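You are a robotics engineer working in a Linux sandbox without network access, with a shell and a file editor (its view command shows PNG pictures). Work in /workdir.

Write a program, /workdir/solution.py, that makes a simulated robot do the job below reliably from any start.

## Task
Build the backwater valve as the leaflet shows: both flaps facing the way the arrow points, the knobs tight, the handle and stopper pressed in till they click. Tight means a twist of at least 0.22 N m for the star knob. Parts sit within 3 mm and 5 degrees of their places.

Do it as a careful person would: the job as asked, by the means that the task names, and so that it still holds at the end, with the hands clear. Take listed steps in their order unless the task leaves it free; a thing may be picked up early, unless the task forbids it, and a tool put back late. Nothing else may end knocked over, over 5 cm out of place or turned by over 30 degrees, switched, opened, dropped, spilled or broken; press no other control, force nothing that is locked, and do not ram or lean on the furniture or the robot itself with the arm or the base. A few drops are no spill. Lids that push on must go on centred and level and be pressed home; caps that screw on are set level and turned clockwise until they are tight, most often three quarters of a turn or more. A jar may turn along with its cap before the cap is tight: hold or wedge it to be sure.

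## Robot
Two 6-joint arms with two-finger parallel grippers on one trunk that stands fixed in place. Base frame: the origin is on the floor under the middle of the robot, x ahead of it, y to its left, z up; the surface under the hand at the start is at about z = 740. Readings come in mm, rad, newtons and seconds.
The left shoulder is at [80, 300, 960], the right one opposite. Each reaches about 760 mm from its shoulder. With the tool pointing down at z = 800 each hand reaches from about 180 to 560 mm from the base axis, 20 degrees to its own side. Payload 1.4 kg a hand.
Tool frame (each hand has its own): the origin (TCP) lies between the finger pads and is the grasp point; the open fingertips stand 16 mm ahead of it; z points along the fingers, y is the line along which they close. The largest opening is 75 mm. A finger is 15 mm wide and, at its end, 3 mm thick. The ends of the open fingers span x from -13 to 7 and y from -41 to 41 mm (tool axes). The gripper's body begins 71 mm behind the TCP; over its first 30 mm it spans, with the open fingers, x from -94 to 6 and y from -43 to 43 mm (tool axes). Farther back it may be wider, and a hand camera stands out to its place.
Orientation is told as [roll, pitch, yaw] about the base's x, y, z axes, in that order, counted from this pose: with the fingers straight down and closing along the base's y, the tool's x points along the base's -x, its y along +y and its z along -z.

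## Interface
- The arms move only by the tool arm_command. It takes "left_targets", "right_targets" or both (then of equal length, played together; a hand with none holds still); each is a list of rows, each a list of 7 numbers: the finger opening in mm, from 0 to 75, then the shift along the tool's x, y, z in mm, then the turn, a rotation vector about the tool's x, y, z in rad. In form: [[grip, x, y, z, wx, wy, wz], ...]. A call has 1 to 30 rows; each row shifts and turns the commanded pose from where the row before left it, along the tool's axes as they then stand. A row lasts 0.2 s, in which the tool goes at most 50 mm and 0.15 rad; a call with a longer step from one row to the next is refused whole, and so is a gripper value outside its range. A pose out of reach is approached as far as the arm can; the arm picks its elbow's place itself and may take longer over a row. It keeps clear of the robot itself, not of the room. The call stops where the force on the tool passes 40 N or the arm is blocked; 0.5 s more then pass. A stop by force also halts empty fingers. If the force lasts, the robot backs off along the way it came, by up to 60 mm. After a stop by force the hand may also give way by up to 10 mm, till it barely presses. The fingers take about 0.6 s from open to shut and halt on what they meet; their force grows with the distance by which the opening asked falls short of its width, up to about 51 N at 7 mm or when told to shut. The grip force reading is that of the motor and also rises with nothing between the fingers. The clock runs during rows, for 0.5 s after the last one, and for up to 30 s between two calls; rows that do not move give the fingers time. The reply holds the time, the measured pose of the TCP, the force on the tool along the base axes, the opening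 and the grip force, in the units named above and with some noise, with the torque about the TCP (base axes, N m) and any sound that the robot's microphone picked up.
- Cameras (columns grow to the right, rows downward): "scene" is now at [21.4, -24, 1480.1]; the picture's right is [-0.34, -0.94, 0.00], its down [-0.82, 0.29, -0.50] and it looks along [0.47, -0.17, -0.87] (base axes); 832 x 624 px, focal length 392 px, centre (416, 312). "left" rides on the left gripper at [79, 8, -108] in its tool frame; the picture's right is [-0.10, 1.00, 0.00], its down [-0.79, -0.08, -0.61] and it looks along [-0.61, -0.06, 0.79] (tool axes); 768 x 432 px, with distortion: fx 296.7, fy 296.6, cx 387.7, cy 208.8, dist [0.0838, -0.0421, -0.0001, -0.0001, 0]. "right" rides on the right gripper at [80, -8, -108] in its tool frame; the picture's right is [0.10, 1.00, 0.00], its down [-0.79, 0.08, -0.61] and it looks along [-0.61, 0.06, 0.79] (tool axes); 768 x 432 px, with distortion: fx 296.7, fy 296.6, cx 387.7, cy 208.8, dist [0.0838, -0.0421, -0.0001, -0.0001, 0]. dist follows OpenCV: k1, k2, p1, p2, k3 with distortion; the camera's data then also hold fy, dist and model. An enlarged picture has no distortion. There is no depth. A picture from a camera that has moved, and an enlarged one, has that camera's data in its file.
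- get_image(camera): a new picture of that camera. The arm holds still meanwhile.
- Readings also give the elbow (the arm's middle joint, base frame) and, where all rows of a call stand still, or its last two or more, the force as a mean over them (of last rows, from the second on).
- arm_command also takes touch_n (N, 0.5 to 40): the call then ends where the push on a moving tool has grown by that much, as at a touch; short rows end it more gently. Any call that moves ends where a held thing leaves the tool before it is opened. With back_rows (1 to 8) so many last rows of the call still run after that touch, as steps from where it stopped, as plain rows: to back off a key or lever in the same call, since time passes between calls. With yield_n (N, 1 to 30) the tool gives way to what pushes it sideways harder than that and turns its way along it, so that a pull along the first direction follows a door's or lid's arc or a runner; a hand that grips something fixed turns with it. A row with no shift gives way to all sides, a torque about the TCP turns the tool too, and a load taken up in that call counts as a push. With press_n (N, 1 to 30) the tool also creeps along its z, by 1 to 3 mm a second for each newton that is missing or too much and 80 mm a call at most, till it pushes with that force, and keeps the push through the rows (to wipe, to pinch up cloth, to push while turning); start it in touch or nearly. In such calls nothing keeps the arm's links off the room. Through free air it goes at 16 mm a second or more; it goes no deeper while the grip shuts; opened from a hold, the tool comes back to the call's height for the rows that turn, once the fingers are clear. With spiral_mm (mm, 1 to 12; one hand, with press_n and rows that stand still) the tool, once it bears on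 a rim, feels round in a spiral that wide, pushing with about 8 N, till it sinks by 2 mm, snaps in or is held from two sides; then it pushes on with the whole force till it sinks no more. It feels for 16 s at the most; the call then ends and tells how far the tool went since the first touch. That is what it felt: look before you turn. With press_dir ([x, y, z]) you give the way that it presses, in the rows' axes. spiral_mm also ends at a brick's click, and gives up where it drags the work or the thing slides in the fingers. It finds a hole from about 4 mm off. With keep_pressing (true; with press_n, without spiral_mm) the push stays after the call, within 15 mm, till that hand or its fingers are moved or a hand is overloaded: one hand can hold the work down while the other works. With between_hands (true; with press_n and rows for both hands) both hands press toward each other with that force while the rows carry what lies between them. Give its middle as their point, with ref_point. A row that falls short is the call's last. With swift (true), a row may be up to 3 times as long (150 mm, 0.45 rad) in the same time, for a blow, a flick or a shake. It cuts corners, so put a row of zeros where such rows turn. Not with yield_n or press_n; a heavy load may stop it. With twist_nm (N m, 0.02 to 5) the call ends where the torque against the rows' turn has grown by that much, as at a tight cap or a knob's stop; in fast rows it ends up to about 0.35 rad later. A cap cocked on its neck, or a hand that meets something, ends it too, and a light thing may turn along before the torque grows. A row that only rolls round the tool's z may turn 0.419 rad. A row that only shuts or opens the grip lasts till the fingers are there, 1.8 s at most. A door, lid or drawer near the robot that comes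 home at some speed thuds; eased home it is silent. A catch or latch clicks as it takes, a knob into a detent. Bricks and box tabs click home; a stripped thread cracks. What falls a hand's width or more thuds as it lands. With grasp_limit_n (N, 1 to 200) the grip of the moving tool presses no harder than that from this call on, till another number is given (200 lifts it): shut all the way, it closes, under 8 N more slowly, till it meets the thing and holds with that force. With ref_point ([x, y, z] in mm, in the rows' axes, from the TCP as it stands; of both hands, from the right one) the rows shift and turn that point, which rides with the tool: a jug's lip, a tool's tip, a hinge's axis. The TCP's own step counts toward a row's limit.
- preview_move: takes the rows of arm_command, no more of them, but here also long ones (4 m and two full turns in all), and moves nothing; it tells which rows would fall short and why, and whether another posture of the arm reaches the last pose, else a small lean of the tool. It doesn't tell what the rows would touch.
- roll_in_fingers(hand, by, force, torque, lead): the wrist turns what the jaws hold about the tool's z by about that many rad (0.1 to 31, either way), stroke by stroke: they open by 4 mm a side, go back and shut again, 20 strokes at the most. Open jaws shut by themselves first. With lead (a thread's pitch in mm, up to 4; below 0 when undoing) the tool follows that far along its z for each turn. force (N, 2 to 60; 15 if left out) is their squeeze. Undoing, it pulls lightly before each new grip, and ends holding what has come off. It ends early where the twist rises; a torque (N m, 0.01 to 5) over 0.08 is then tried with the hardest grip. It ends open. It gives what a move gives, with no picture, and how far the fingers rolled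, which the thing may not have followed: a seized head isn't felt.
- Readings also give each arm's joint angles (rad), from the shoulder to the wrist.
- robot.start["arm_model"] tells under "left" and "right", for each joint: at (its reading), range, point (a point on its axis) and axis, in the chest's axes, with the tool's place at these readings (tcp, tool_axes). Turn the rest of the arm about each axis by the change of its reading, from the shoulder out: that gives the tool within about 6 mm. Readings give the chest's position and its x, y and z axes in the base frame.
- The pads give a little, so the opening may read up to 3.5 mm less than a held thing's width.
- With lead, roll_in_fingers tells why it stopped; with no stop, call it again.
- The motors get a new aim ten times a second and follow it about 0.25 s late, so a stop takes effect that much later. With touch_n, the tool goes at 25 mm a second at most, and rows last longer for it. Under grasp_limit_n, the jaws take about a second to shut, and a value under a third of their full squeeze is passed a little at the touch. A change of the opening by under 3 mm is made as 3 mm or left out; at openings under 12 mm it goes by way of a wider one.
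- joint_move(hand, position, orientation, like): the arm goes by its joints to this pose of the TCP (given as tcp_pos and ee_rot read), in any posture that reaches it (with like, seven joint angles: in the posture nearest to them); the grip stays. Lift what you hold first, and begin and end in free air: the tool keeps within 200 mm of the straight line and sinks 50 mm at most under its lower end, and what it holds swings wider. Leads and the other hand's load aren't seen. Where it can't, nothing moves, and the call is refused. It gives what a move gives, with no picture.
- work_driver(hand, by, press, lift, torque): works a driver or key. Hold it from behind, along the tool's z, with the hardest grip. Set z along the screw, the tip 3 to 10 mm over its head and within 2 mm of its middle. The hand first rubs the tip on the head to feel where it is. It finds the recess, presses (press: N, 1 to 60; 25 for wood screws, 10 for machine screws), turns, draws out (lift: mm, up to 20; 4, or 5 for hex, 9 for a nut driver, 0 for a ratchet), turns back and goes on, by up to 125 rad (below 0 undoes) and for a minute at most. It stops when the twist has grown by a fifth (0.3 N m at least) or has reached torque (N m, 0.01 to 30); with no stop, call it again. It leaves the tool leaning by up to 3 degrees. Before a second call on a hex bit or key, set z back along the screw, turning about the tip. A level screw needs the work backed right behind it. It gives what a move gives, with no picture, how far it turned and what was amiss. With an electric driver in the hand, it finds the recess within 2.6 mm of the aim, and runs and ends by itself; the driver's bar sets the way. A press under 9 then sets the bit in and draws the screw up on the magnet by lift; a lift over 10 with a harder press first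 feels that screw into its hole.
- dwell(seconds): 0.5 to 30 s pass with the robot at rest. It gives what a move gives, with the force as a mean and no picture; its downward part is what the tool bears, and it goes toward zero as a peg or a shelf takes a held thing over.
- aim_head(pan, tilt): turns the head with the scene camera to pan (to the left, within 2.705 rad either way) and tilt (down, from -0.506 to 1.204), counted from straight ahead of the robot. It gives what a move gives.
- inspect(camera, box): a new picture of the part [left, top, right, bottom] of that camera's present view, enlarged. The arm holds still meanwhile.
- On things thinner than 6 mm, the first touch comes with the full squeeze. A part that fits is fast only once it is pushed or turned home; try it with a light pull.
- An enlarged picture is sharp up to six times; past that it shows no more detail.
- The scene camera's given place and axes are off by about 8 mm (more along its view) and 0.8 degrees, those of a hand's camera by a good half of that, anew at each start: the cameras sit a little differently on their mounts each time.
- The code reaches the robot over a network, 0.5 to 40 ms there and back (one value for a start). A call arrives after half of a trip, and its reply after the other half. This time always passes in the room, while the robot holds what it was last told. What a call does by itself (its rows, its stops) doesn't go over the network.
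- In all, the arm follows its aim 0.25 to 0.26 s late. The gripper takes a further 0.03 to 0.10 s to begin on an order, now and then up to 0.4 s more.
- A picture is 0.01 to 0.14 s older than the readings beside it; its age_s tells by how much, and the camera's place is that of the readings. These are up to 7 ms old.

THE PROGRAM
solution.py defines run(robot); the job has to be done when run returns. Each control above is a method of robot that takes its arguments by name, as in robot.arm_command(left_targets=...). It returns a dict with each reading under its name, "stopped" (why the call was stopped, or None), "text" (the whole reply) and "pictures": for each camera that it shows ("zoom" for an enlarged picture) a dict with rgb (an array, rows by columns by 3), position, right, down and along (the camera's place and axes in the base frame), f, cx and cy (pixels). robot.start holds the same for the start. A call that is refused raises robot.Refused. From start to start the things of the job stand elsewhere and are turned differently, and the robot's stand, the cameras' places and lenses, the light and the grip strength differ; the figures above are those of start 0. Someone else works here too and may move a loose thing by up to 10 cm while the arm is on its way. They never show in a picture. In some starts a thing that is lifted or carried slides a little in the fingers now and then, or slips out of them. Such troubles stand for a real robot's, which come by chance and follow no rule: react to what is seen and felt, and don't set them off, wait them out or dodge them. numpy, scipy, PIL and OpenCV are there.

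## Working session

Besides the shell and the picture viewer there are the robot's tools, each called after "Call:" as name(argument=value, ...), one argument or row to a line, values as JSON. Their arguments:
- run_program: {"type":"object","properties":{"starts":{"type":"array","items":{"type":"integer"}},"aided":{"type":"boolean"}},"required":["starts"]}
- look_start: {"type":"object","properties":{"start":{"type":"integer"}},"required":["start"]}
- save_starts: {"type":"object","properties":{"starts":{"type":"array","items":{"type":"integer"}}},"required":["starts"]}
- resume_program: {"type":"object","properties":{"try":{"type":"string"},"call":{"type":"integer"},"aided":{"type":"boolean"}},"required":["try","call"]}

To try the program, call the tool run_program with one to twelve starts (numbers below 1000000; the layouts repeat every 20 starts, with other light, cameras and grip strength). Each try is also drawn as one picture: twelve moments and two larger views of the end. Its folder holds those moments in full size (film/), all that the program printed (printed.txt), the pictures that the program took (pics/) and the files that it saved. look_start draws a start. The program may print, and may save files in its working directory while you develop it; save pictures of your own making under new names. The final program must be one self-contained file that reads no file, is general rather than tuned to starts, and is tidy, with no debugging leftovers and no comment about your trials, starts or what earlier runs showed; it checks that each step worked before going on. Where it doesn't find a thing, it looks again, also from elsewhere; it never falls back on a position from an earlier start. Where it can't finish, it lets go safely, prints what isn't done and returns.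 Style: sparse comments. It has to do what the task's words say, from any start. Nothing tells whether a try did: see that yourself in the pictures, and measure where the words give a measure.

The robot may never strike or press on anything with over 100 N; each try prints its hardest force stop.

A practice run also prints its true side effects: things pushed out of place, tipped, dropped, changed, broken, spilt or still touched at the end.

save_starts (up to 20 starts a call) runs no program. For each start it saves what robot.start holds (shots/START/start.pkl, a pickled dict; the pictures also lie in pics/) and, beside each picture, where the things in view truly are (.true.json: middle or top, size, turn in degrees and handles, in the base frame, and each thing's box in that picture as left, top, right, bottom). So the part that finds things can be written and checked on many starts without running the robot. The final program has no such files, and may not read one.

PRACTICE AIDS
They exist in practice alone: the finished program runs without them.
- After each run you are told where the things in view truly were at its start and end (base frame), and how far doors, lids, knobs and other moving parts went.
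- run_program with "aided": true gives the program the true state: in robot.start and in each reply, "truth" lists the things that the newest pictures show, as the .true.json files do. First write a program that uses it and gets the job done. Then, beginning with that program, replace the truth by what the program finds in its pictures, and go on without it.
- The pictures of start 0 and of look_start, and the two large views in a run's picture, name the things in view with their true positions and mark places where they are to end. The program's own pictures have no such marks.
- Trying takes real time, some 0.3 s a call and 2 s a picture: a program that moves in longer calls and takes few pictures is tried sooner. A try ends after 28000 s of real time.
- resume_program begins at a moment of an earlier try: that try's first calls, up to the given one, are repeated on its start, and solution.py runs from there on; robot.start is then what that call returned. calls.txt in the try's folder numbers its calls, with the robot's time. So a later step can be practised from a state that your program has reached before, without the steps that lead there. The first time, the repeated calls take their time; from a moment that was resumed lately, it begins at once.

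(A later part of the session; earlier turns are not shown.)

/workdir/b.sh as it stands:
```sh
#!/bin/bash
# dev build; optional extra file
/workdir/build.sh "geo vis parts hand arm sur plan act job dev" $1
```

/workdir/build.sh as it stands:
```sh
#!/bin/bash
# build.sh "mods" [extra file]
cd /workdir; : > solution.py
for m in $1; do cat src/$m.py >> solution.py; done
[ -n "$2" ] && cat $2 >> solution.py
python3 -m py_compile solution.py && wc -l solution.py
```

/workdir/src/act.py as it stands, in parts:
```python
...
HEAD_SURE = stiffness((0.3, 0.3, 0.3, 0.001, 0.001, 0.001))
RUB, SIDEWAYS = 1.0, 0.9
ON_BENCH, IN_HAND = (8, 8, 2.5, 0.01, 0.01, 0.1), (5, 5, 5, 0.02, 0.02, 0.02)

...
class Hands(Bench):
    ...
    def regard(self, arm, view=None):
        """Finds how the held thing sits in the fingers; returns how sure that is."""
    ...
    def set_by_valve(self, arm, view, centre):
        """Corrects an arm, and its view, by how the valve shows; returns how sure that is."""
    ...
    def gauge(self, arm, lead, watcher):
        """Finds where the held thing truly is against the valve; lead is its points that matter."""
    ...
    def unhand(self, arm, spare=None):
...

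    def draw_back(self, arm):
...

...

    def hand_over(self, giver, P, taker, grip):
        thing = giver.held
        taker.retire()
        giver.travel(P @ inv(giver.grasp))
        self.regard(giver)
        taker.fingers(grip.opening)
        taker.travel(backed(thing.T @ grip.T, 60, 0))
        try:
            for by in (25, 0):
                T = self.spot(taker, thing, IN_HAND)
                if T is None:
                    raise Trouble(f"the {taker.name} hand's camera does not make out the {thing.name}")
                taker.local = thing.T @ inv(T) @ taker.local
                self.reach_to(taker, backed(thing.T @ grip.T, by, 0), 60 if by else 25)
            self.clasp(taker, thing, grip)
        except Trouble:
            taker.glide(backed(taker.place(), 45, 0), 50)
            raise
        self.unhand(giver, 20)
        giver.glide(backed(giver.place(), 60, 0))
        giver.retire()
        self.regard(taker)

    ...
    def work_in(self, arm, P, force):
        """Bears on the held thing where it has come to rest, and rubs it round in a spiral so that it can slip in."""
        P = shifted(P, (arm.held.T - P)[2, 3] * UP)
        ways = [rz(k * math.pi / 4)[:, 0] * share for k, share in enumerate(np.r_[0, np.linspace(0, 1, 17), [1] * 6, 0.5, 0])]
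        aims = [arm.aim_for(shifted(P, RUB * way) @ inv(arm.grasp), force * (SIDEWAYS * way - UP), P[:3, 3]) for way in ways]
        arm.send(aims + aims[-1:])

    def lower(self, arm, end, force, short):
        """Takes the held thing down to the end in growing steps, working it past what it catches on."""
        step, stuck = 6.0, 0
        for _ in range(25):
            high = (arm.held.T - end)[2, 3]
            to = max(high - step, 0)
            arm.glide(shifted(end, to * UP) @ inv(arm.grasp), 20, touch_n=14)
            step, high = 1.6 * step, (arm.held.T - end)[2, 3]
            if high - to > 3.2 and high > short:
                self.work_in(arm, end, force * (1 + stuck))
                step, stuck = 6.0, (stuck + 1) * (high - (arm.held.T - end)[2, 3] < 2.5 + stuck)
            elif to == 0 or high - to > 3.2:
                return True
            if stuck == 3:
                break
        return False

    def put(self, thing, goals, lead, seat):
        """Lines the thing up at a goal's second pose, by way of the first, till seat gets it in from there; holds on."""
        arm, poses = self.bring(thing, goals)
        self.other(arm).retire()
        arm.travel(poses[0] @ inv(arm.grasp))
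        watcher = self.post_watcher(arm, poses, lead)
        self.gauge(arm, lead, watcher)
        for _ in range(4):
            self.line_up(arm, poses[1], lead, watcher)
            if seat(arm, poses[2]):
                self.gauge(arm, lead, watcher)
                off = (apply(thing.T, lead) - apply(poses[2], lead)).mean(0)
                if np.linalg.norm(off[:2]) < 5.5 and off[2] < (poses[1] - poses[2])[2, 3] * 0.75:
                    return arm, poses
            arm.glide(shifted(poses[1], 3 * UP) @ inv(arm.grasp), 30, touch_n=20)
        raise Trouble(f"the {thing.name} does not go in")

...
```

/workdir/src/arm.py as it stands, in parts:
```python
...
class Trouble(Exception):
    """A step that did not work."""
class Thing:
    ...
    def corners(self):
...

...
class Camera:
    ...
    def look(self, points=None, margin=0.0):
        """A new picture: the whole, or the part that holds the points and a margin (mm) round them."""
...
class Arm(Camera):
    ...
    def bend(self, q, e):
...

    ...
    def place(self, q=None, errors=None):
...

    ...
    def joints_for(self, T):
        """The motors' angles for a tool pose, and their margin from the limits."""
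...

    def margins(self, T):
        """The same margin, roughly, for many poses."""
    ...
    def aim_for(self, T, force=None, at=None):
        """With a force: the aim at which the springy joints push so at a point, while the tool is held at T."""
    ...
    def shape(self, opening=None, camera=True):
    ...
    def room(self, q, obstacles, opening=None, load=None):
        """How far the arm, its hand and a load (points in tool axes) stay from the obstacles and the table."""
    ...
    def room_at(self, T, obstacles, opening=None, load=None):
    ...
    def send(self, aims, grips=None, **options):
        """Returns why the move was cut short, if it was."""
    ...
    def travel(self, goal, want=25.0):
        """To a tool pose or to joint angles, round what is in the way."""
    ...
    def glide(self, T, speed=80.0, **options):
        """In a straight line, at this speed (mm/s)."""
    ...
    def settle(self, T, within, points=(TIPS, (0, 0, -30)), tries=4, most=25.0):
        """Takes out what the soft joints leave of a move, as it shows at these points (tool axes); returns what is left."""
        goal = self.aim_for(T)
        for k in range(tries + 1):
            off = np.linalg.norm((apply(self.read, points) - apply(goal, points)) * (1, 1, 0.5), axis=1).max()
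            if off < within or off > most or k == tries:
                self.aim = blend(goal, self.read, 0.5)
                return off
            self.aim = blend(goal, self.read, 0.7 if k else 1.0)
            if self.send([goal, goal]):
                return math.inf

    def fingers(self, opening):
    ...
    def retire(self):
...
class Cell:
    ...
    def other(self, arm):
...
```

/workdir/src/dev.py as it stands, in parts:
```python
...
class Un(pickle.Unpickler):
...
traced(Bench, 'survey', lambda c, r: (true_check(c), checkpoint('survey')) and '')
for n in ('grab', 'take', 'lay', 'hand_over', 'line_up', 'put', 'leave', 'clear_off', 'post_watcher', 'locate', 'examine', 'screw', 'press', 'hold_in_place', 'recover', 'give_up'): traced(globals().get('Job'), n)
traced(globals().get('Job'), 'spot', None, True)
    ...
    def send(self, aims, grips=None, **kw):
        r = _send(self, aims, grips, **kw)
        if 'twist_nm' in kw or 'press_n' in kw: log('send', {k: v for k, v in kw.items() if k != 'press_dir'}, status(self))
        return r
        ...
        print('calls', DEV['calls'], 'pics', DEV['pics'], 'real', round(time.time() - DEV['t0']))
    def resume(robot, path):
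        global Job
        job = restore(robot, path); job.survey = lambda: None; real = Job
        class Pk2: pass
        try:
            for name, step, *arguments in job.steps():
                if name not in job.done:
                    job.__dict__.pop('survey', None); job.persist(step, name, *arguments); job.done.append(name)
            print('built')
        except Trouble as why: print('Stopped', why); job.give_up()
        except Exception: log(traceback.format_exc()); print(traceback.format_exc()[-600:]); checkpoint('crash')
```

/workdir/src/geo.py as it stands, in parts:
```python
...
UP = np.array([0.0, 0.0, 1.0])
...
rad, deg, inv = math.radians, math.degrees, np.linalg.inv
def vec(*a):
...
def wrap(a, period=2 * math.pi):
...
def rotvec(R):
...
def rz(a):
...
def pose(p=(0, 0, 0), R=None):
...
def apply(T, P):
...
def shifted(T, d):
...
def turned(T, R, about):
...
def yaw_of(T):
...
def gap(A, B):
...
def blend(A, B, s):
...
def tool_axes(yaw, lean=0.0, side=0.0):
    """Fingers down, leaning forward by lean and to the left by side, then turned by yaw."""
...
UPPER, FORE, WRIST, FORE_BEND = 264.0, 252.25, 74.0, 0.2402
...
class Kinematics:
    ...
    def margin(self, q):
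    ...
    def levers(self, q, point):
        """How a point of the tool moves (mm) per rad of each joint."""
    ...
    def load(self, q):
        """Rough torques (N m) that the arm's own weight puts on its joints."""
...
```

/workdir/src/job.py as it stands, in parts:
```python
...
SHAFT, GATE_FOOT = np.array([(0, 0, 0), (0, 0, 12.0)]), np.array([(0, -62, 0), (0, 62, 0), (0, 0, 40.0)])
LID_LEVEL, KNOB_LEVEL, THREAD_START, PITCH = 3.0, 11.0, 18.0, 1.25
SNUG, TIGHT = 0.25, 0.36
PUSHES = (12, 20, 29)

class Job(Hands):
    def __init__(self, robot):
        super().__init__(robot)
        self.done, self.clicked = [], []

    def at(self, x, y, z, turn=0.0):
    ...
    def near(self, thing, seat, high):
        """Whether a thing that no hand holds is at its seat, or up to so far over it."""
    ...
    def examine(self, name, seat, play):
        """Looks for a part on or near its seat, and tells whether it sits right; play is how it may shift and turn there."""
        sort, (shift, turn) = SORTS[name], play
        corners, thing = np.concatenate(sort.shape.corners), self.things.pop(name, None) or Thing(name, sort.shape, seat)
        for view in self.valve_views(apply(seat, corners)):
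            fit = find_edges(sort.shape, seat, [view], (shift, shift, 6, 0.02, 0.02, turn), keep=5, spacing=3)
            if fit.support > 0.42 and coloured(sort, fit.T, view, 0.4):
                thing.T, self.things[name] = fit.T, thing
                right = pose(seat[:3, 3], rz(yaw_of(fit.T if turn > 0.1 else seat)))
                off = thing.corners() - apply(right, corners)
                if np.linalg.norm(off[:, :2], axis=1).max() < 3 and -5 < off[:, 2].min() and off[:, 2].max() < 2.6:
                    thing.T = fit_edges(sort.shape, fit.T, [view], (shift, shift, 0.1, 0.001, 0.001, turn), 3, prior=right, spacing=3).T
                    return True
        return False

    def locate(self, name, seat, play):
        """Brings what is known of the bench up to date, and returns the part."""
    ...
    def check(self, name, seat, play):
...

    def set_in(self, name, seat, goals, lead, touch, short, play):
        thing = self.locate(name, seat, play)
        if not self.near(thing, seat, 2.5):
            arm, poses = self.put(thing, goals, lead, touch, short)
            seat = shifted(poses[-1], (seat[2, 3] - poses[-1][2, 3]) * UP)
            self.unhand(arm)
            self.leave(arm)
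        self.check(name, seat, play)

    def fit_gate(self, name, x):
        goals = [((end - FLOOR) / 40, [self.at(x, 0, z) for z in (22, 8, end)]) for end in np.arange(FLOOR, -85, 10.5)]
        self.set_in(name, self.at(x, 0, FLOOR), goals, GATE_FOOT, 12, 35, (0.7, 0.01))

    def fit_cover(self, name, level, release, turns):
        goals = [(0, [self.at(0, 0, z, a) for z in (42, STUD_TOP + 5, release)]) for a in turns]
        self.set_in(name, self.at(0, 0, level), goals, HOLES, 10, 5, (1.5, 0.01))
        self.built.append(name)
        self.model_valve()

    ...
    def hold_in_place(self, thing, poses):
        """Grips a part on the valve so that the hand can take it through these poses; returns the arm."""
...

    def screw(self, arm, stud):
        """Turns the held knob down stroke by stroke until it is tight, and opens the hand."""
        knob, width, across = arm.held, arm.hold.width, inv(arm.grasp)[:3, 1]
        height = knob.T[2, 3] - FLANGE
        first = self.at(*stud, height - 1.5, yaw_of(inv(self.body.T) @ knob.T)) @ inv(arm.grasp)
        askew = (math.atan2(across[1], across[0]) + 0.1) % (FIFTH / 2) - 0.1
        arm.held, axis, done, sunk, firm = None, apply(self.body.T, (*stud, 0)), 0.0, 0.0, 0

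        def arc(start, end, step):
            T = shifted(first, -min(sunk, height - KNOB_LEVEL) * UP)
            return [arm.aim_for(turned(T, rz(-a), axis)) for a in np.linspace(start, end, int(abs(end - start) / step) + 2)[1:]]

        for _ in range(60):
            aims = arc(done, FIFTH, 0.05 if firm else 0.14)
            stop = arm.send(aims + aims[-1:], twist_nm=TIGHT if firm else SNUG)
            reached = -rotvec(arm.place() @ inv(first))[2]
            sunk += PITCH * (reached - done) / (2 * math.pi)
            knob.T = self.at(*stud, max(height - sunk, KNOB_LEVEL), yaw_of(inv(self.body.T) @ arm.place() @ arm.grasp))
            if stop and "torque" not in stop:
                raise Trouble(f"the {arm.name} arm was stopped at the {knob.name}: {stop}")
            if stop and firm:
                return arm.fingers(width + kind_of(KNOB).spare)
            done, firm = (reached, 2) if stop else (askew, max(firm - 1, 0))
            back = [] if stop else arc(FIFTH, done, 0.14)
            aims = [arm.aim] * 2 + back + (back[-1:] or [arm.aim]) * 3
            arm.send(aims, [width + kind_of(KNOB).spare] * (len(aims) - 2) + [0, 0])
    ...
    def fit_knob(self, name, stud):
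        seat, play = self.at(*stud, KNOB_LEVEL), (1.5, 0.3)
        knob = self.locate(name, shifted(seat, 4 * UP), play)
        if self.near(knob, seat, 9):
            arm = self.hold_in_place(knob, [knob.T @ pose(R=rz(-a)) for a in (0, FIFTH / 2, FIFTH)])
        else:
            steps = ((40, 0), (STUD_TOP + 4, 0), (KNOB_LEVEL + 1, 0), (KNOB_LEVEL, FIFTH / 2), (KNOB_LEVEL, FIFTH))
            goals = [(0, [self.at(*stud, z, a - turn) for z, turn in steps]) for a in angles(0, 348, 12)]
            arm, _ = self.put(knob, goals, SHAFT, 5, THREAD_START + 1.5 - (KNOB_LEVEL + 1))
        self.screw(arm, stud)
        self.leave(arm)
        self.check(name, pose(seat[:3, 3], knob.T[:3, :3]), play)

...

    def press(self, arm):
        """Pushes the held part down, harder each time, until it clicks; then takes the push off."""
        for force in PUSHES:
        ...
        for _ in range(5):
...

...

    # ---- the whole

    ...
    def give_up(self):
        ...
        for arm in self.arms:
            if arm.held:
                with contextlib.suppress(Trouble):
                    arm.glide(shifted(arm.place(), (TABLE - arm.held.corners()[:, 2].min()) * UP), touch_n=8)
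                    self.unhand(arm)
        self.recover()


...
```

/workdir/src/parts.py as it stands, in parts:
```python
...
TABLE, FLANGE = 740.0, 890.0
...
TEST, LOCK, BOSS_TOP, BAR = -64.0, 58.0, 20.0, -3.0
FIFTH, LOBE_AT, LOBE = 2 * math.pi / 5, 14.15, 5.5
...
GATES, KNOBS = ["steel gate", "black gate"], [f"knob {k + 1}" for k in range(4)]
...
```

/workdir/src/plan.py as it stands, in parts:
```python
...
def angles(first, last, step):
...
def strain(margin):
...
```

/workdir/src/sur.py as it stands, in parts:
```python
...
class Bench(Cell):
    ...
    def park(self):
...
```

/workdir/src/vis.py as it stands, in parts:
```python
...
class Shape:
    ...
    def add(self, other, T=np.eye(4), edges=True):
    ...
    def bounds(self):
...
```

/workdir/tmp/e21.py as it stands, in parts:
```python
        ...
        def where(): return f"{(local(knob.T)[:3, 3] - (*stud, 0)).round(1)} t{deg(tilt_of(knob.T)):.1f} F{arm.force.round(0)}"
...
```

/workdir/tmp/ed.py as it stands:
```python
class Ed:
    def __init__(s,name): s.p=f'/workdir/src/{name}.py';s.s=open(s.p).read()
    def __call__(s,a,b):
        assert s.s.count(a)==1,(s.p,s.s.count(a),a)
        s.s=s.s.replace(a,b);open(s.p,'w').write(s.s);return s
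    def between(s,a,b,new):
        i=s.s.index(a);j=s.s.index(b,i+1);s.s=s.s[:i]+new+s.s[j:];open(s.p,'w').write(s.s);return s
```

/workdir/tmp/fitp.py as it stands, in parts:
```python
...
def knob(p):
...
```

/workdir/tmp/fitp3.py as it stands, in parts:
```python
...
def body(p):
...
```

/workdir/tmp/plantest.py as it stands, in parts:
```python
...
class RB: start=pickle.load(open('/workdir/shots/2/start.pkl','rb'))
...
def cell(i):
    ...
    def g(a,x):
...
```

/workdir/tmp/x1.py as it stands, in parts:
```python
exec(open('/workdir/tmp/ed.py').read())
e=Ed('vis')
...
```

```bash
cd /workdir; python3 - <<'EOF'
exec(open('tmp/ed.py').read())
e=Ed('arm')
e("            if off < within or off > most or k == tries:","            if off < within or off > most or k == tries or np.linalg.norm(self.force) > 12:")
e=Ed('act')
e("RUB, SIDEWAYS = 1.0, 0.9\n","")
e("shifted(P, RUB * way) @ inv(arm.grasp), force * (SIDEWAYS * way - UP)","shifted(P, way) @ inv(arm.grasp), force * (0.9 * way - UP)")
e('''    def put(self, thing, goals, lead, seat):
        """Lines the thing up at a goal's second pose, by way of the first, till seat gets it in from there; holds on."""''','''    def put(self, thing, goals, lead, short):
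        """Lowers the thing from a goal's first pose by way of the second to within short of the third, and holds on."""''')
e('''            if seat(arm, poses[2]):
                self.gauge(arm, lead, watcher)
                off = (apply(thing.T, lead) - apply(poses[2], lead)).mean(0)
                if np.linalg.norm(off[:2]) < 5.5 and off[2] < (poses[1] - poses[2])[2, 3] * 0.75:
''','''            if self.lower(arm, poses[2], short):
                self.gauge(arm, lead, watcher)
                off = apply(thing.T, lead) - apply(poses[2], lead)
                if np.linalg.norm(off[:, :2].mean(0)) < 5.5 and off[:, 2].max() < short + 2:
''')
e("def lower(self, arm, end, force, short):","def lower(self, arm, end, short):")
e("self.work_in(arm, end, force * (1 + stuck))","self.work_in(arm, end, RUB * (1 + stuck))")
e("ON_BENCH, IN_HAND =","RUB = 2.5  # N\nON_BENCH, IN_HAND =")
e('''    def hand_over(self''','''    def set_down(self, arm):
        """Lets go of the held thing on any free spot of the bench."""
        (bench, half), obstacles, load = self.top, self.obstacles(arm), apply(arm.grasp, arm.held.shape.cloud)
        for u in self.rng.uniform(-1, 1, (3000, 4)):
            T = pose(apply(bench, (*(u[:2] * half), 0)), tool_axes(math.pi * u[2], 0.6 + 0.6 * u[3]))
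            T = shifted(T, (TABLE + 30 - apply(T, load)[:, 2].min()) * UP)
            if self.margin(apply(T, load)).min() > 120 and arm.room_at(T, obstacles, None, load) > 29:
                arm.travel(T)
                arm.glide(shifted(T, -34 * UP), 15, touch_n=6)
                self.unhand(arm)
                return self.draw_back(arm)

    def hand_over(self''')
e=Ed('job')
e("PUSHES = (12, 20, 29)","PUSHES = (4, 10, 16, 22, 28, 34, 42)")
e("    def set_in(self, name, seat, goals, lead, touch, short, play):","    def set_in(self, name, seat, goals, lead, short, play):")
e("self.put(thing, goals, lead, touch, short)","self.put(thing, goals, lead, short)")
e("GATE_FOOT, 12, 35,","GATE_FOOT, 25,")
e("HOLES, 10, 5,","HOLES, 4,")
e('''                if np.linalg.norm(off[:, :2], axis=1).max() < 3 and -5 < off[:, 2].min() and off[:, 2].max() < 2.6:
''','''                level = -5 < off[:, 2].min() and off[:, 2].max() < 2.6
                if level and np.linalg.norm(off[:, :2], axis=1).max() < 3 and gap(fit.T, right)[1] < SQUARE:
''')
e("SNUG, TIGHT =","SQUARE = rad(3.3)\nSNUG, TIGHT =")
e('''        first = self.at(*stud, height - 1.5, yaw_of''','''        first = self.at(*stud, height, yaw_of''')
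e("arm.held, axis, done, sunk, firm = None, apply(self.body.T, (*stud, 0)), 0.0, 0.0, 0","axis, done, sunk, firm = self.at(*stud, height)[:3, 3], 0.0, 0.0, 0")
e('''            return [arm.aim_for(turned(T, rz(-a), axis)) for a in np.linspace(start, end, int(abs(end - start) / step) + 2)[1:]]
''','''            turns = np.linspace(start, end, int(abs(end - start) / step) + 2)[1:]
            return [arm.aim_for(turned(T, rz(-a), axis), -RUB * UP * bool(arm.held), axis) for a in turns]
''')
e('''            knob.T = self.at(*stud, max(height''','''            if arm.held:
                self.try_thread(arm, turned(first, rz(-reached), axis))
            knob.T = self.at(*stud, max(height''')
e('''    def screw(self''','''    def try_thread(self, arm, T):
        """A light pull shows whether the thread has taken the knob; from then on the knob is no longer the hand's load."""
        arm.glide(shifted(T, 9 * UP), 30)
        if (arm.place() - T)[2, 3] > 5.8:
            raise Trouble(f"the {arm.held.name} has not caught the thread")
        arm.glide(T, 30)
        arm.held = None

    def screw(self''')
e("        height = knob.T[2, 3] - FLANGE\n","        height = min(knob.T[2, 3] - FLANGE, THREAD_START)\n")
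e('''(KNOB_LEVEL + 1, 0), (KNOB_LEVEL, FIFTH / 2), (KNOB_LEVEL, FIFTH))''','''(THREAD_START, 0), (KNOB_LEVEL, 0), (KNOB_LEVEL, FIFTH / 2), (KNOB_LEVEL, FIFTH), (28, FIFTH))''')
e('''            arm, _ = self.put(knob, goals, SHAFT, 5, THREAD_START + 1.5 - (KNOB_LEVEL + 1))
''','''            arm, poses = self.put(knob, goals, SHAFT, 6)
            self.work_in(arm, poses[2], RUB)
''')
e.between('''    def press(self''','''    # ---- the whole''','''    def heard_click(self):
        return any(sound in self.heard for sound in ("click", "snap"))

    def pressing_pose(self, thing, top):
        """An arm and a pose for pressing on a point with shut fingers, with little load on the soft wrist."""
        options, obstacles = [], self.obstacles(without=[thing])
        for arm, yaw, lean in itertools.product(self.arms, angles(0, 345, 15), angles(-5, 55, 5)):
            R = tool_axes(yaw, lean)
            tip = min((vec(x, 0, 15.5) for x in (-4, 4)), key=lambda tip: R[2] @ tip)
            T = pose(top - R @ tip, R)
            (q, margin), above = arm.joints_for(T), arm.joints_for(shifted(T, 45 * UP))[1]
            if min(margin, above) > 0.08:
                options.append((np.linalg.norm(arm.kin.levers(q, tip)[3:, 2]) / 60 + strain(margin), arm, T))
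        for _, arm, T in sorted(options, key=lambda option: option[0]):
            if arm.room_at(shifted(T, -3 * UP), obstacles, 0) > 5:
                return arm, T
        raise Trouble(f"no way found to press on the {thing.name}")

    def press(self, thing, seat):
        """Pushes the part down with shut fingers, harder each time, until it clicks."""
        top = apply(seat, thing.shape.bounds[1] * UP)
        arm, T = self.pressing_pose(thing, top)
        high = max((thing.T - seat)[2, 3], 5) + 6
        self.other(arm).retire()
        arm.fingers(0)
        arm.travel(shifted(T, max(high + 12, 45) * UP))
        self.set_by_valve(arm, arm.look(thing.corners(), 90), top)
        arm.glide(shifted(T, high * UP), 40)
        arm.settle(shifted(T, high * UP), 1.0)
        arm.glide(T, 20, touch_n=12)
        for force in PUSHES:
            aim = arm.aim_for(T, -force * UP, top)
            if self.heard_click() or arm.send([blend(arm.aim, aim, share) for share in (0.25, 0.5, 0.75, 1, 1)]):
                break
        arm.glide(T, 60)
        arm.glide(shifted(T, 45 * UP), 60)
        arm.retire()

    def fit_plug(self, name, x, depth, turns, play):
        boss = self.things["lid"].T @ pose((x, 0, BOSS_TOP))
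        seat = shifted(boss, -depth * UP)
        thing, self.heard = self.locate(name, seat, play), ""
        if not self.near(thing, seat, depth - 3):
            self.clicked.discard(name)
            goals = [(0, [boss @ pose((0, 0, z), rz(a)) for z in (20, 4, 2 - depth)]) for a in turns]
            arm, _ = self.put(thing, goals, SHAFT, 0.4 * depth)
            self.unhand(arm)
            self.draw_back(arm)
        elif len(turns) == 2 and abs(wrap(yaw_of(thing.T) - yaw_of(seat), math.pi)) > 0.7 * SQUARE:
            right = turned(thing.T, rz(wrap(yaw_of(seat) - yaw_of(thing.T), math.pi)), thing.T[:3, 3])
            arm = self.hold_in_place(thing, [thing.T, right])
            self.regard(arm)
            arm.glide(turned(arm.place(), rz(yaw_of(right) - yaw_of(thing.T)), thing.T[:3, 3]), 30)
            self.unhand(arm)
            self.draw_back(arm)
        if not self.heard_click() and not (name in self.clicked and self.near(thing, seat, 2.5)):
            self.press(thing, seat)
        if self.heard_click():
            self.clicked.add(name)
        self.park()
        self.check(name, seat, play)
        if name not in self.clicked:
            raise Trouble(f"the {name} did not click")

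''')
e("self.done, self.clicked = [], []","self.done, self.clicked = [], set()")
e('''                    arm.glide(shifted(arm.place(), (TABLE - arm.held.corners()[:, 2].min()) * UP), touch_n=8)
                    self.unhand(arm)
''','''                    self.set_down(arm)
''')
e=Ed('dev')
e("'screw', 'press',","'screw', 'press', 'work_in', 'lower', 'try_thread', 'set_down',")
e("if 'twist_nm' in kw or 'press_n' in kw:","if 'twist_nm' in kw or sys._getframe(1).f_code.co_name in ('press', 'work_in'):")
e("    def resume(robot, path):","    def resume(robot, path, skip=()):")
e("job.survey = lambda: None; real = Job","job.clicked = set(job.clicked); job.done += list(skip)")
e("        class Pk2: pass\n","")
e("job.__dict__.pop('survey', None); ","")
EOF
cat > tmp/e22.py <<'EOF'

def run(robot): resume(robot, '/workdir/runs/019_start2/state_290.pkl', KNOBS[1:])
EOF
./b.sh tmp/e22.py; sed -n '/def screw/,/def fit_knob/p' src/job.py
```

```text
2517 solution.py
    def screw(self, arm, stud):
        """Turns the held knob down stroke by stroke until it is tight, and opens the hand."""
        knob, width, across = arm.held, arm.hold.width, inv(arm.grasp)[:3, 1]
        height = min(knob.T[2, 3] - FLANGE, THREAD_START)
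        first = self.at(*stud, height, yaw_of(inv(self.body.T) @ knob.T)) @ inv(arm.grasp)
        askew = (math.atan2(across[1], across[0]) + 0.1) % (FIFTH / 2) - 0.1
        axis, done, sunk, firm = self.at(*stud, height)[:3, 3], 0.0, 0.0, 0

        def arc(start, end, step):
            T = shifted(first, -min(sunk, height - KNOB_LEVEL) * UP)
            turns = np.linspace(start, end, int(abs(end - start) / step) + 2)[1:]
            return [arm.aim_for(turned(T, rz(-a), axis), -RUB * UP * bool(arm.held), axis) for a in turns]

        for _ in range(60):
            aims = arc(done, FIFTH, 0.05 if firm else 0.14)
            stop = arm.send(aims + aims[-1:], twist_nm=TIGHT if firm else SNUG)
            reached = -rotvec(arm.place() @ inv(first))[2]
            sunk += PITCH * (reached - done) / (2 * math.pi)
            if arm.held:
                self.try_thread(arm, turned(first, rz(-reached), axis))
            knob.T = self.at(*stud, max(height - sunk, KNOB_LEVEL), yaw_of(inv(self.body.T) @ arm.place() @ arm.grasp))
            if stop and "torque" not in stop:
                raise Trouble(f"the {arm.name} arm was stopped at the {knob.name}: {stop}")
            if stop and firm:
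                return arm.fingers(width + kind_of(KNOB).spare)
            done, firm = (reached, 2) if stop else (askew, max(firm - 1, 0))
            back = [] if stop else arc(FIFTH, done, 0.14)
            aims = [arm.aim] * 2 + back + (back[-1:] or [arm.aim]) * 3
            arm.send(aims, [width + kind_of(KNOB).spare] * (len(aims) - 2) + [0, 0])
            if not stop:
                arm.grasp, askew = inv(arm.place()) @ knob.T, 0.0
            if abs(arm.opening - width) > 4:
                del self.things[knob.name]
                raise Trouble(f"the {knob.name} is no longer on its stud")
        raise Trouble(f"the {knob.name} does not get tight")

    def fit_knob(self, name, stud):
```

Call:
resume_program(
  try="019_start2",
  call=290,
  aided=true,
)

```text
start 2: the program ran to its end; ended at 1411 s after 573 calls; force stops 0; side effects: none; picture: runs/023_start2/film.png
truly, at the start (base frame, mm): steel flap gate middle [567.0, 204.0, 815.0], turned -178.0 degrees; black flap gate middle [637.0, 206.0, 815.0], turned -178.0 degrees; lid gasket middle [404.0, 229.0, 757.0], turned -90.0 degrees; backwater valve lid middle [600.0, -415.0, 758.0], turned 85.0 degrees; star knob middle [350.0, 65.0, 753.0], turned 76.0 degrees; star knob middle [357.0, -31.0, 753.0], turned 53.0 degrees; star knob middle [398.0, -177.0, 753.0], turned 10.0 degrees; star knob middle [416.0, 48.0, 753.0], turned -129.0 degrees; locking handle middle [481.0, -221.0, 752.0], turned -95.0 degrees; test stopper middle [434.0, -75.0, 756.0], turned -91.0 degrees; lever block middle [415.0, -290.0, 757.0], turned -90.0 degrees; gasket rest middle [404.0, 229.0, 748.0], turned -90.0 degrees; gate rack middle [607.0, 205.0, 762.0], turned 2.0 degrees
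truly, at the end (base frame, mm): backwater valve lid middle [570.0, -40.0, 911.0], turned -90.0 degrees; star knob middle [350.0, 65.0, 753.0], turned 76.0 degrees; star knob middle [357.0, -31.0, 753.0], turned 53.0 degrees; star knob middle [398.0, -177.0, 753.0], turned 10.0 degrees; star knob middle [586.0, 478.0, 753.0], turned 173.0 degrees; locking handle middle [481.0, -221.0, 752.0], turned -95.0 degrees; test stopper middle [434.0, -75.0, 756.0], turned -91.0 degrees
no good hold on the knob 1; trying again
no good hold on the knob 1; trying again
no good hold on the knob 1; trying again
no good hold on the knob 1; trying again
no good hold on the knob 1; trying again
Stopped no good hold on the knob 1
```

```bash
cd /workdir; grep PLAN runs/023_start2/log.txt | head -8 | sed -E 's/ +/ /g' | cut -c1-200
```

```text
 291 0s PLAN knob 1 0.2 cpu 0.1: (take left w37([1,1,12] 52)) put <-97.0,77.0,18.0 y12 t0>
 302 544s PLAN knob 1 2.4 cpu 1.5: (lay <-564.2,-96.4,-150.0 y72 t0>) (take left w37([1,-1,12] 52)) put <-97.0,77.0,18.0 y84 t0>
 310 562s PLAN knob 1 0.2 cpu 0.0: (take left w37([1,-1,12] 52)) put <-97.0,77.0,18.0 y84 t0>
 324 580s PLAN knob 1 2.4 cpu 1.5: (lay <-543.1,-153.5,-150.0 y126 t0>) (take left w37([1,-1,12] 52)) put <-97.0,77.0,18.0 y84 t0>
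 331 592s PLAN knob 1 0.2 cpu 0.0: (take left w37([1,-1,12] 52)) put <-97.0,77.0,18.0 y84 t0>
 342 603s PLAN knob 1 2.4 cpu 1.3: (lay <-536.9,-38.9,-150.0 y166 t0>) (take left w37([1,-1,12] 52)) put <-97.0,77.0,18.0 y84 t0>
 349 614s PLAN knob 1 0.2 cpu 0.0: (take left w37([1,-1,12] 52)) put <-97.0,77.0,18.0 y84 t0>
 358 624s PLAN knob 1 2.4 cpu 1.3: (lay <-554.5,-168.4,-150.0 y67 t0>) (take left w37([1,-1,12] 52)) put <-97.0,77.0,18.0 y84 t0>
```

```bash
cd /workdir; python3 - <<'EOF'
exec(open('tmp/ed.py').read())
e=Ed('geo')
e('''        return np.minimum(q - self.low, self.high - q).min(-1)
''','''        """In rad; a tenth also stands for 10 mm short of the full stretch."""
        stretch = (UPPER + FORE) / 800 * (q[..., 2] - FORE_BEND) ** 2
        return np.minimum(np.minimum(q - self.low, self.high - q).min(-1), stretch)
''')
e=Ed('arm')
e("        return q, min(self.kin.margin(q), margin if true[2] <= FORE_BEND else math.inf)","        return q, min(self.kin.margin(q), margin + 0.05 if true[2] > FORE_BEND else margin)")
e('''        q = q - self.bend(vec(0, 0.7, 1.1, 0.6, 0, 0), self.errors)
        return np.where(q[..., 2] < FORE_BEND + 0.06, np.minimum(margin, 0), self.kin.margin(q))
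''','''        motors = self.kin.margin(q - self.bend(vec(0, 0.7, 1.1, 0.6, 0, 0), self.errors))
        return np.where(q[..., 2] > FORE_BEND, np.minimum(motors, margin + 0.05), margin)
''')
e('''            if margin < 0:
                raise Trouble(f"out of''','''            if margin < -0.03:
                raise Trouble(f"out of''')
e("        return self.room(q, obstacles, opening, load) if margin > 0 else -100.0","        return self.room(q, obstacles, opening, load) if margin > -0.015 else -100.0")
e=Ed('plan')
e('''        return np.hstack([np.concatenate([strain(arm.margins(T) + slack) for T in parts]) for arm in self.cell.arms])''','''        return np.hstack([np.concatenate([strain(arm.margins(T) + slack + self.slack) for T in parts]) for arm in self.cell.arms])''')
e('''        self.G = np.array([g.T for g in self.grips])
''','''        self.G = np.array([g.T for g in self.grips])
        self.slack = 0.045 * (np.arange(len(self.G)) == len(self.kind.grips))  # a hold that is had already is not given up lightly
''')
e=Ed('job')
e(", (KNOB_LEVEL, FIFTH), (28, FIFTH))",", (KNOB_LEVEL, FIFTH))")
e.between('''    def try_thread(''','''    def screw(self''','''    def start_thread(self, arm, first, axis):
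        """Turns the held knob a little under a light push, and pulls lightly to feel that the thread has it; returns the turn."""
        arm.send([arm.aim_for(turned(first, rz(-a), axis), -RUB * UP, axis) for a in np.linspace(0, 0.4, 6)], twist_nm=SNUG)
        turn = -rotvec(arm.place() @ inv(first))[2]
        T = turned(first, rz(-turn), axis)
        arm.glide(shifted(T, 9 * UP), 30)
        if (arm.place() - T)[2, 3] > 5.8:
            raise Trouble(f"the {arm.held.name} has not caught the thread")
        arm.glide(T, 30)
        arm.held = None
        return turn

''')
e('''        axis, done, sunk, firm = self.at(*stud, height)[:3, 3], 0.0, 0.0, 0
''','''        axis, sunk, firm = self.at(*stud, height)[:3, 3], 0.0, 0
        done = self.start_thread(arm, first, axis)
''')
e('''            turns = np.linspace(start, end, int(abs(end - start) / step) + 2)[1:]
            return [arm.aim_for(turned(T, rz(-a), axis), -RUB * UP * bool(arm.held), axis) for a in turns]
''','''            return [arm.aim_for(turned(T, rz(-a), axis)) for a in np.linspace(start, end, int(abs(end - start) / step) + 2)[1:]]
''')
e('''            if arm.held:
                self.try_thread(arm, turned(first, rz(-reached), axis))
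''','')
e=Ed('dev')
e("'try_thread'","'start_thread'")
EOF
cat tmp/plantest.py; nproc
```

```text
import os,sys;os.environ['MODS']='geo vis parts hand arm sur plan act job'
exec(open('/workdir/dv.py').read());exec(open('/workdir/tmp/lay.py').read().replace('from geo import *','').replace('def P(','def P_(').replace('K={','K_={'))
class RB: start=pickle.load(open('/workdir/shots/2/start.pkl','rb'))
HID={4:(-54,194),13:(-57,-131),15:(-62,147)}
def cell(i):
    c=Job(RB);L=LAY[i];c.body=c.things['body']=Thing('body',BODY,L['body']);c.top=(L['body']@pose((0,110,-150)),vec(640,370))
    for n,m,s,z in (('steel flap gate','steel gate',GATE,750),('black flap gate','black gate',GATE,750),('backwater valve lid','lid',LID,740),('lid gasket','gasket',GASKET,756),('lever block','block',BLOCK,740),('test stopper','stopper',STOPPER,740)):
        if n in L: c.things[m]=Thing(m,s,P_(L[n][0],z))
    for g in ('steel gate','black gate'): c.things[g].T=c.things[g].T@pose((-4,0,0))
    c.things['rest']=Thing('rest',REST,shifted(c.things['gasket'].T,-16*UP));c.things['rack']=Thing('rack',RACK,c.things['steel gate'].T@pose((-35,0,-10)))
    c.things['leaflet']=Thing('leaflet',LEAFLET,c.at(*{0:(383,289),13:(278,293),15:(298,300),4:(289,298)}.get(i,(300,300)),-150,-.2))
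    Ks=[P_(t,740) for t in L['star knob']]+([c.at(*HID[i],-150)] if i in HID else [])
    for k,T in enumerate(sorted(Ks,key=lambda T:-(inv(c.body.T)@T)[1,3])): c.things[f'knob {k+1}']=Thing(f'knob {k+1}',KNOB,T)
    if i==0: c.things['stopper']=Thing('stopper',STOPPER,c.at(383,-124,-150))
    t=L['locking handle'][0];Rr=rz(rad(t['yaw']))@rx(rad(t['tilt']));c.things['handle']=Thing('handle',HANDLE,pose(vec(*t['centre'])-Rr@vec(0,0,29),Rr))
    return c
def desc(p):
    def g(a,x):
        z=x.T[:3,2];return f"{a.name[0].upper()}w{x.width:.0f}({np.round(apply(x.T,(0,0,14))).astype(int).tolist()} {deg(math.acos(-z[2])):.0f})".replace(', ',',')
    o=[]
    for s in p:
        o.append(g(s[1],s[2]) if s[0]=='take' else f"lay{np.round(s[1][:2,3])}" if s[0]=='lay' else f"PASS t{deg(tilt_of(s[1])):.0f} "+g(s[2],s[3]) if s[0]=='pass' else 'put%.0f'%(s[1][-1][2,3]-890))
    return ' '.join(o)
def goals(c,name):
    at=c.at
    if 'gate' in name:
        x=SLOTS[name[0]=='b'];return [((e-FLOOR)/40,[at(x,0,z) for z in (22,8,e)]) for e in np.arange(FLOOR, -85, 10.5)]
    if name=='gasket': return [(0,[at(0,0,z,a) for z in (42,25,8.5)]) for a in (0,math.pi)]
    if name=='lid': return [(0,[at(0,0,z) for z in (42,25,3)])]
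    if name=='handle': return [(0,[at(LOCK,0,z,a) for z in (43,27,-9)]) for a in (0,math.pi)]
    if name=='stopper': return [(0,[at(TEST,0,z,a) for z in (43,27,10.5)]) for a in angles(0,345,15)]
    x,y=STUDS[int(name[-1])-1];return [(0,[at(x,y,z,a-t) for z,t in ((40,0),(24,0),(12,0),(11,FIFTH/2),(11,FIFTH))]) for a in angles(0,348,12)]
if __name__=='__main__':
  only=sys.argv[2].split(',') if len(sys.argv)>2 else None
  for i in (map(int,sys.argv[1].split(',')) if sys.argv[1]!='all' else LAY):
    c=cell(i);print('--',i)
    for n in ['steel gate','black gate','gasket','lid']+KNOBS+['handle','stopper']:
        if n not in c.things: continue
        G=goals(c,n);t0=time.time()
        if not only or any(o in n for o in only):
            try: pl=Planner(c,c.things[n],G);p=pl.solve();print(f'  {n:10} {pl.total:.1f} {time.time()-t0:.1f}s',desc(p),flush=True)
            except Trouble as e: print(f'  {n:10} FAIL {time.time()-t0:.1f}s pick',np.isfinite(pl.rest[0]).sum(),'put',np.isfinite(pl.put.min(0)).sum(),flush=True)
        c.things[n].T=G[0][1][-1]
        if n=='gasket': c.things[n].T=c.body.T
2
```

```bash
cd /workdir && ls && ls src && wc -l src/*.py
```

```text
__pycache__
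b.sh
build.sh
dv.py
mont.py
pics
runs
shots
solution.py
src
src_ctx3
start0
tmp
act.py
arm.py
dev.py
dev0.py
geo.py
hand.py
job.py
parts.py
plan.py
sur.py
vis.py
   315 src/act.py
   382 src/arm.py
   165 src/dev.py
    53 src/dev0.py
   179 src/geo.py
    55 src/hand.py
   292 src/job.py
   148 src/parts.py
   266 src/plan.py
   298 src/sur.py
   420 src/vis.py
  2573 total
```

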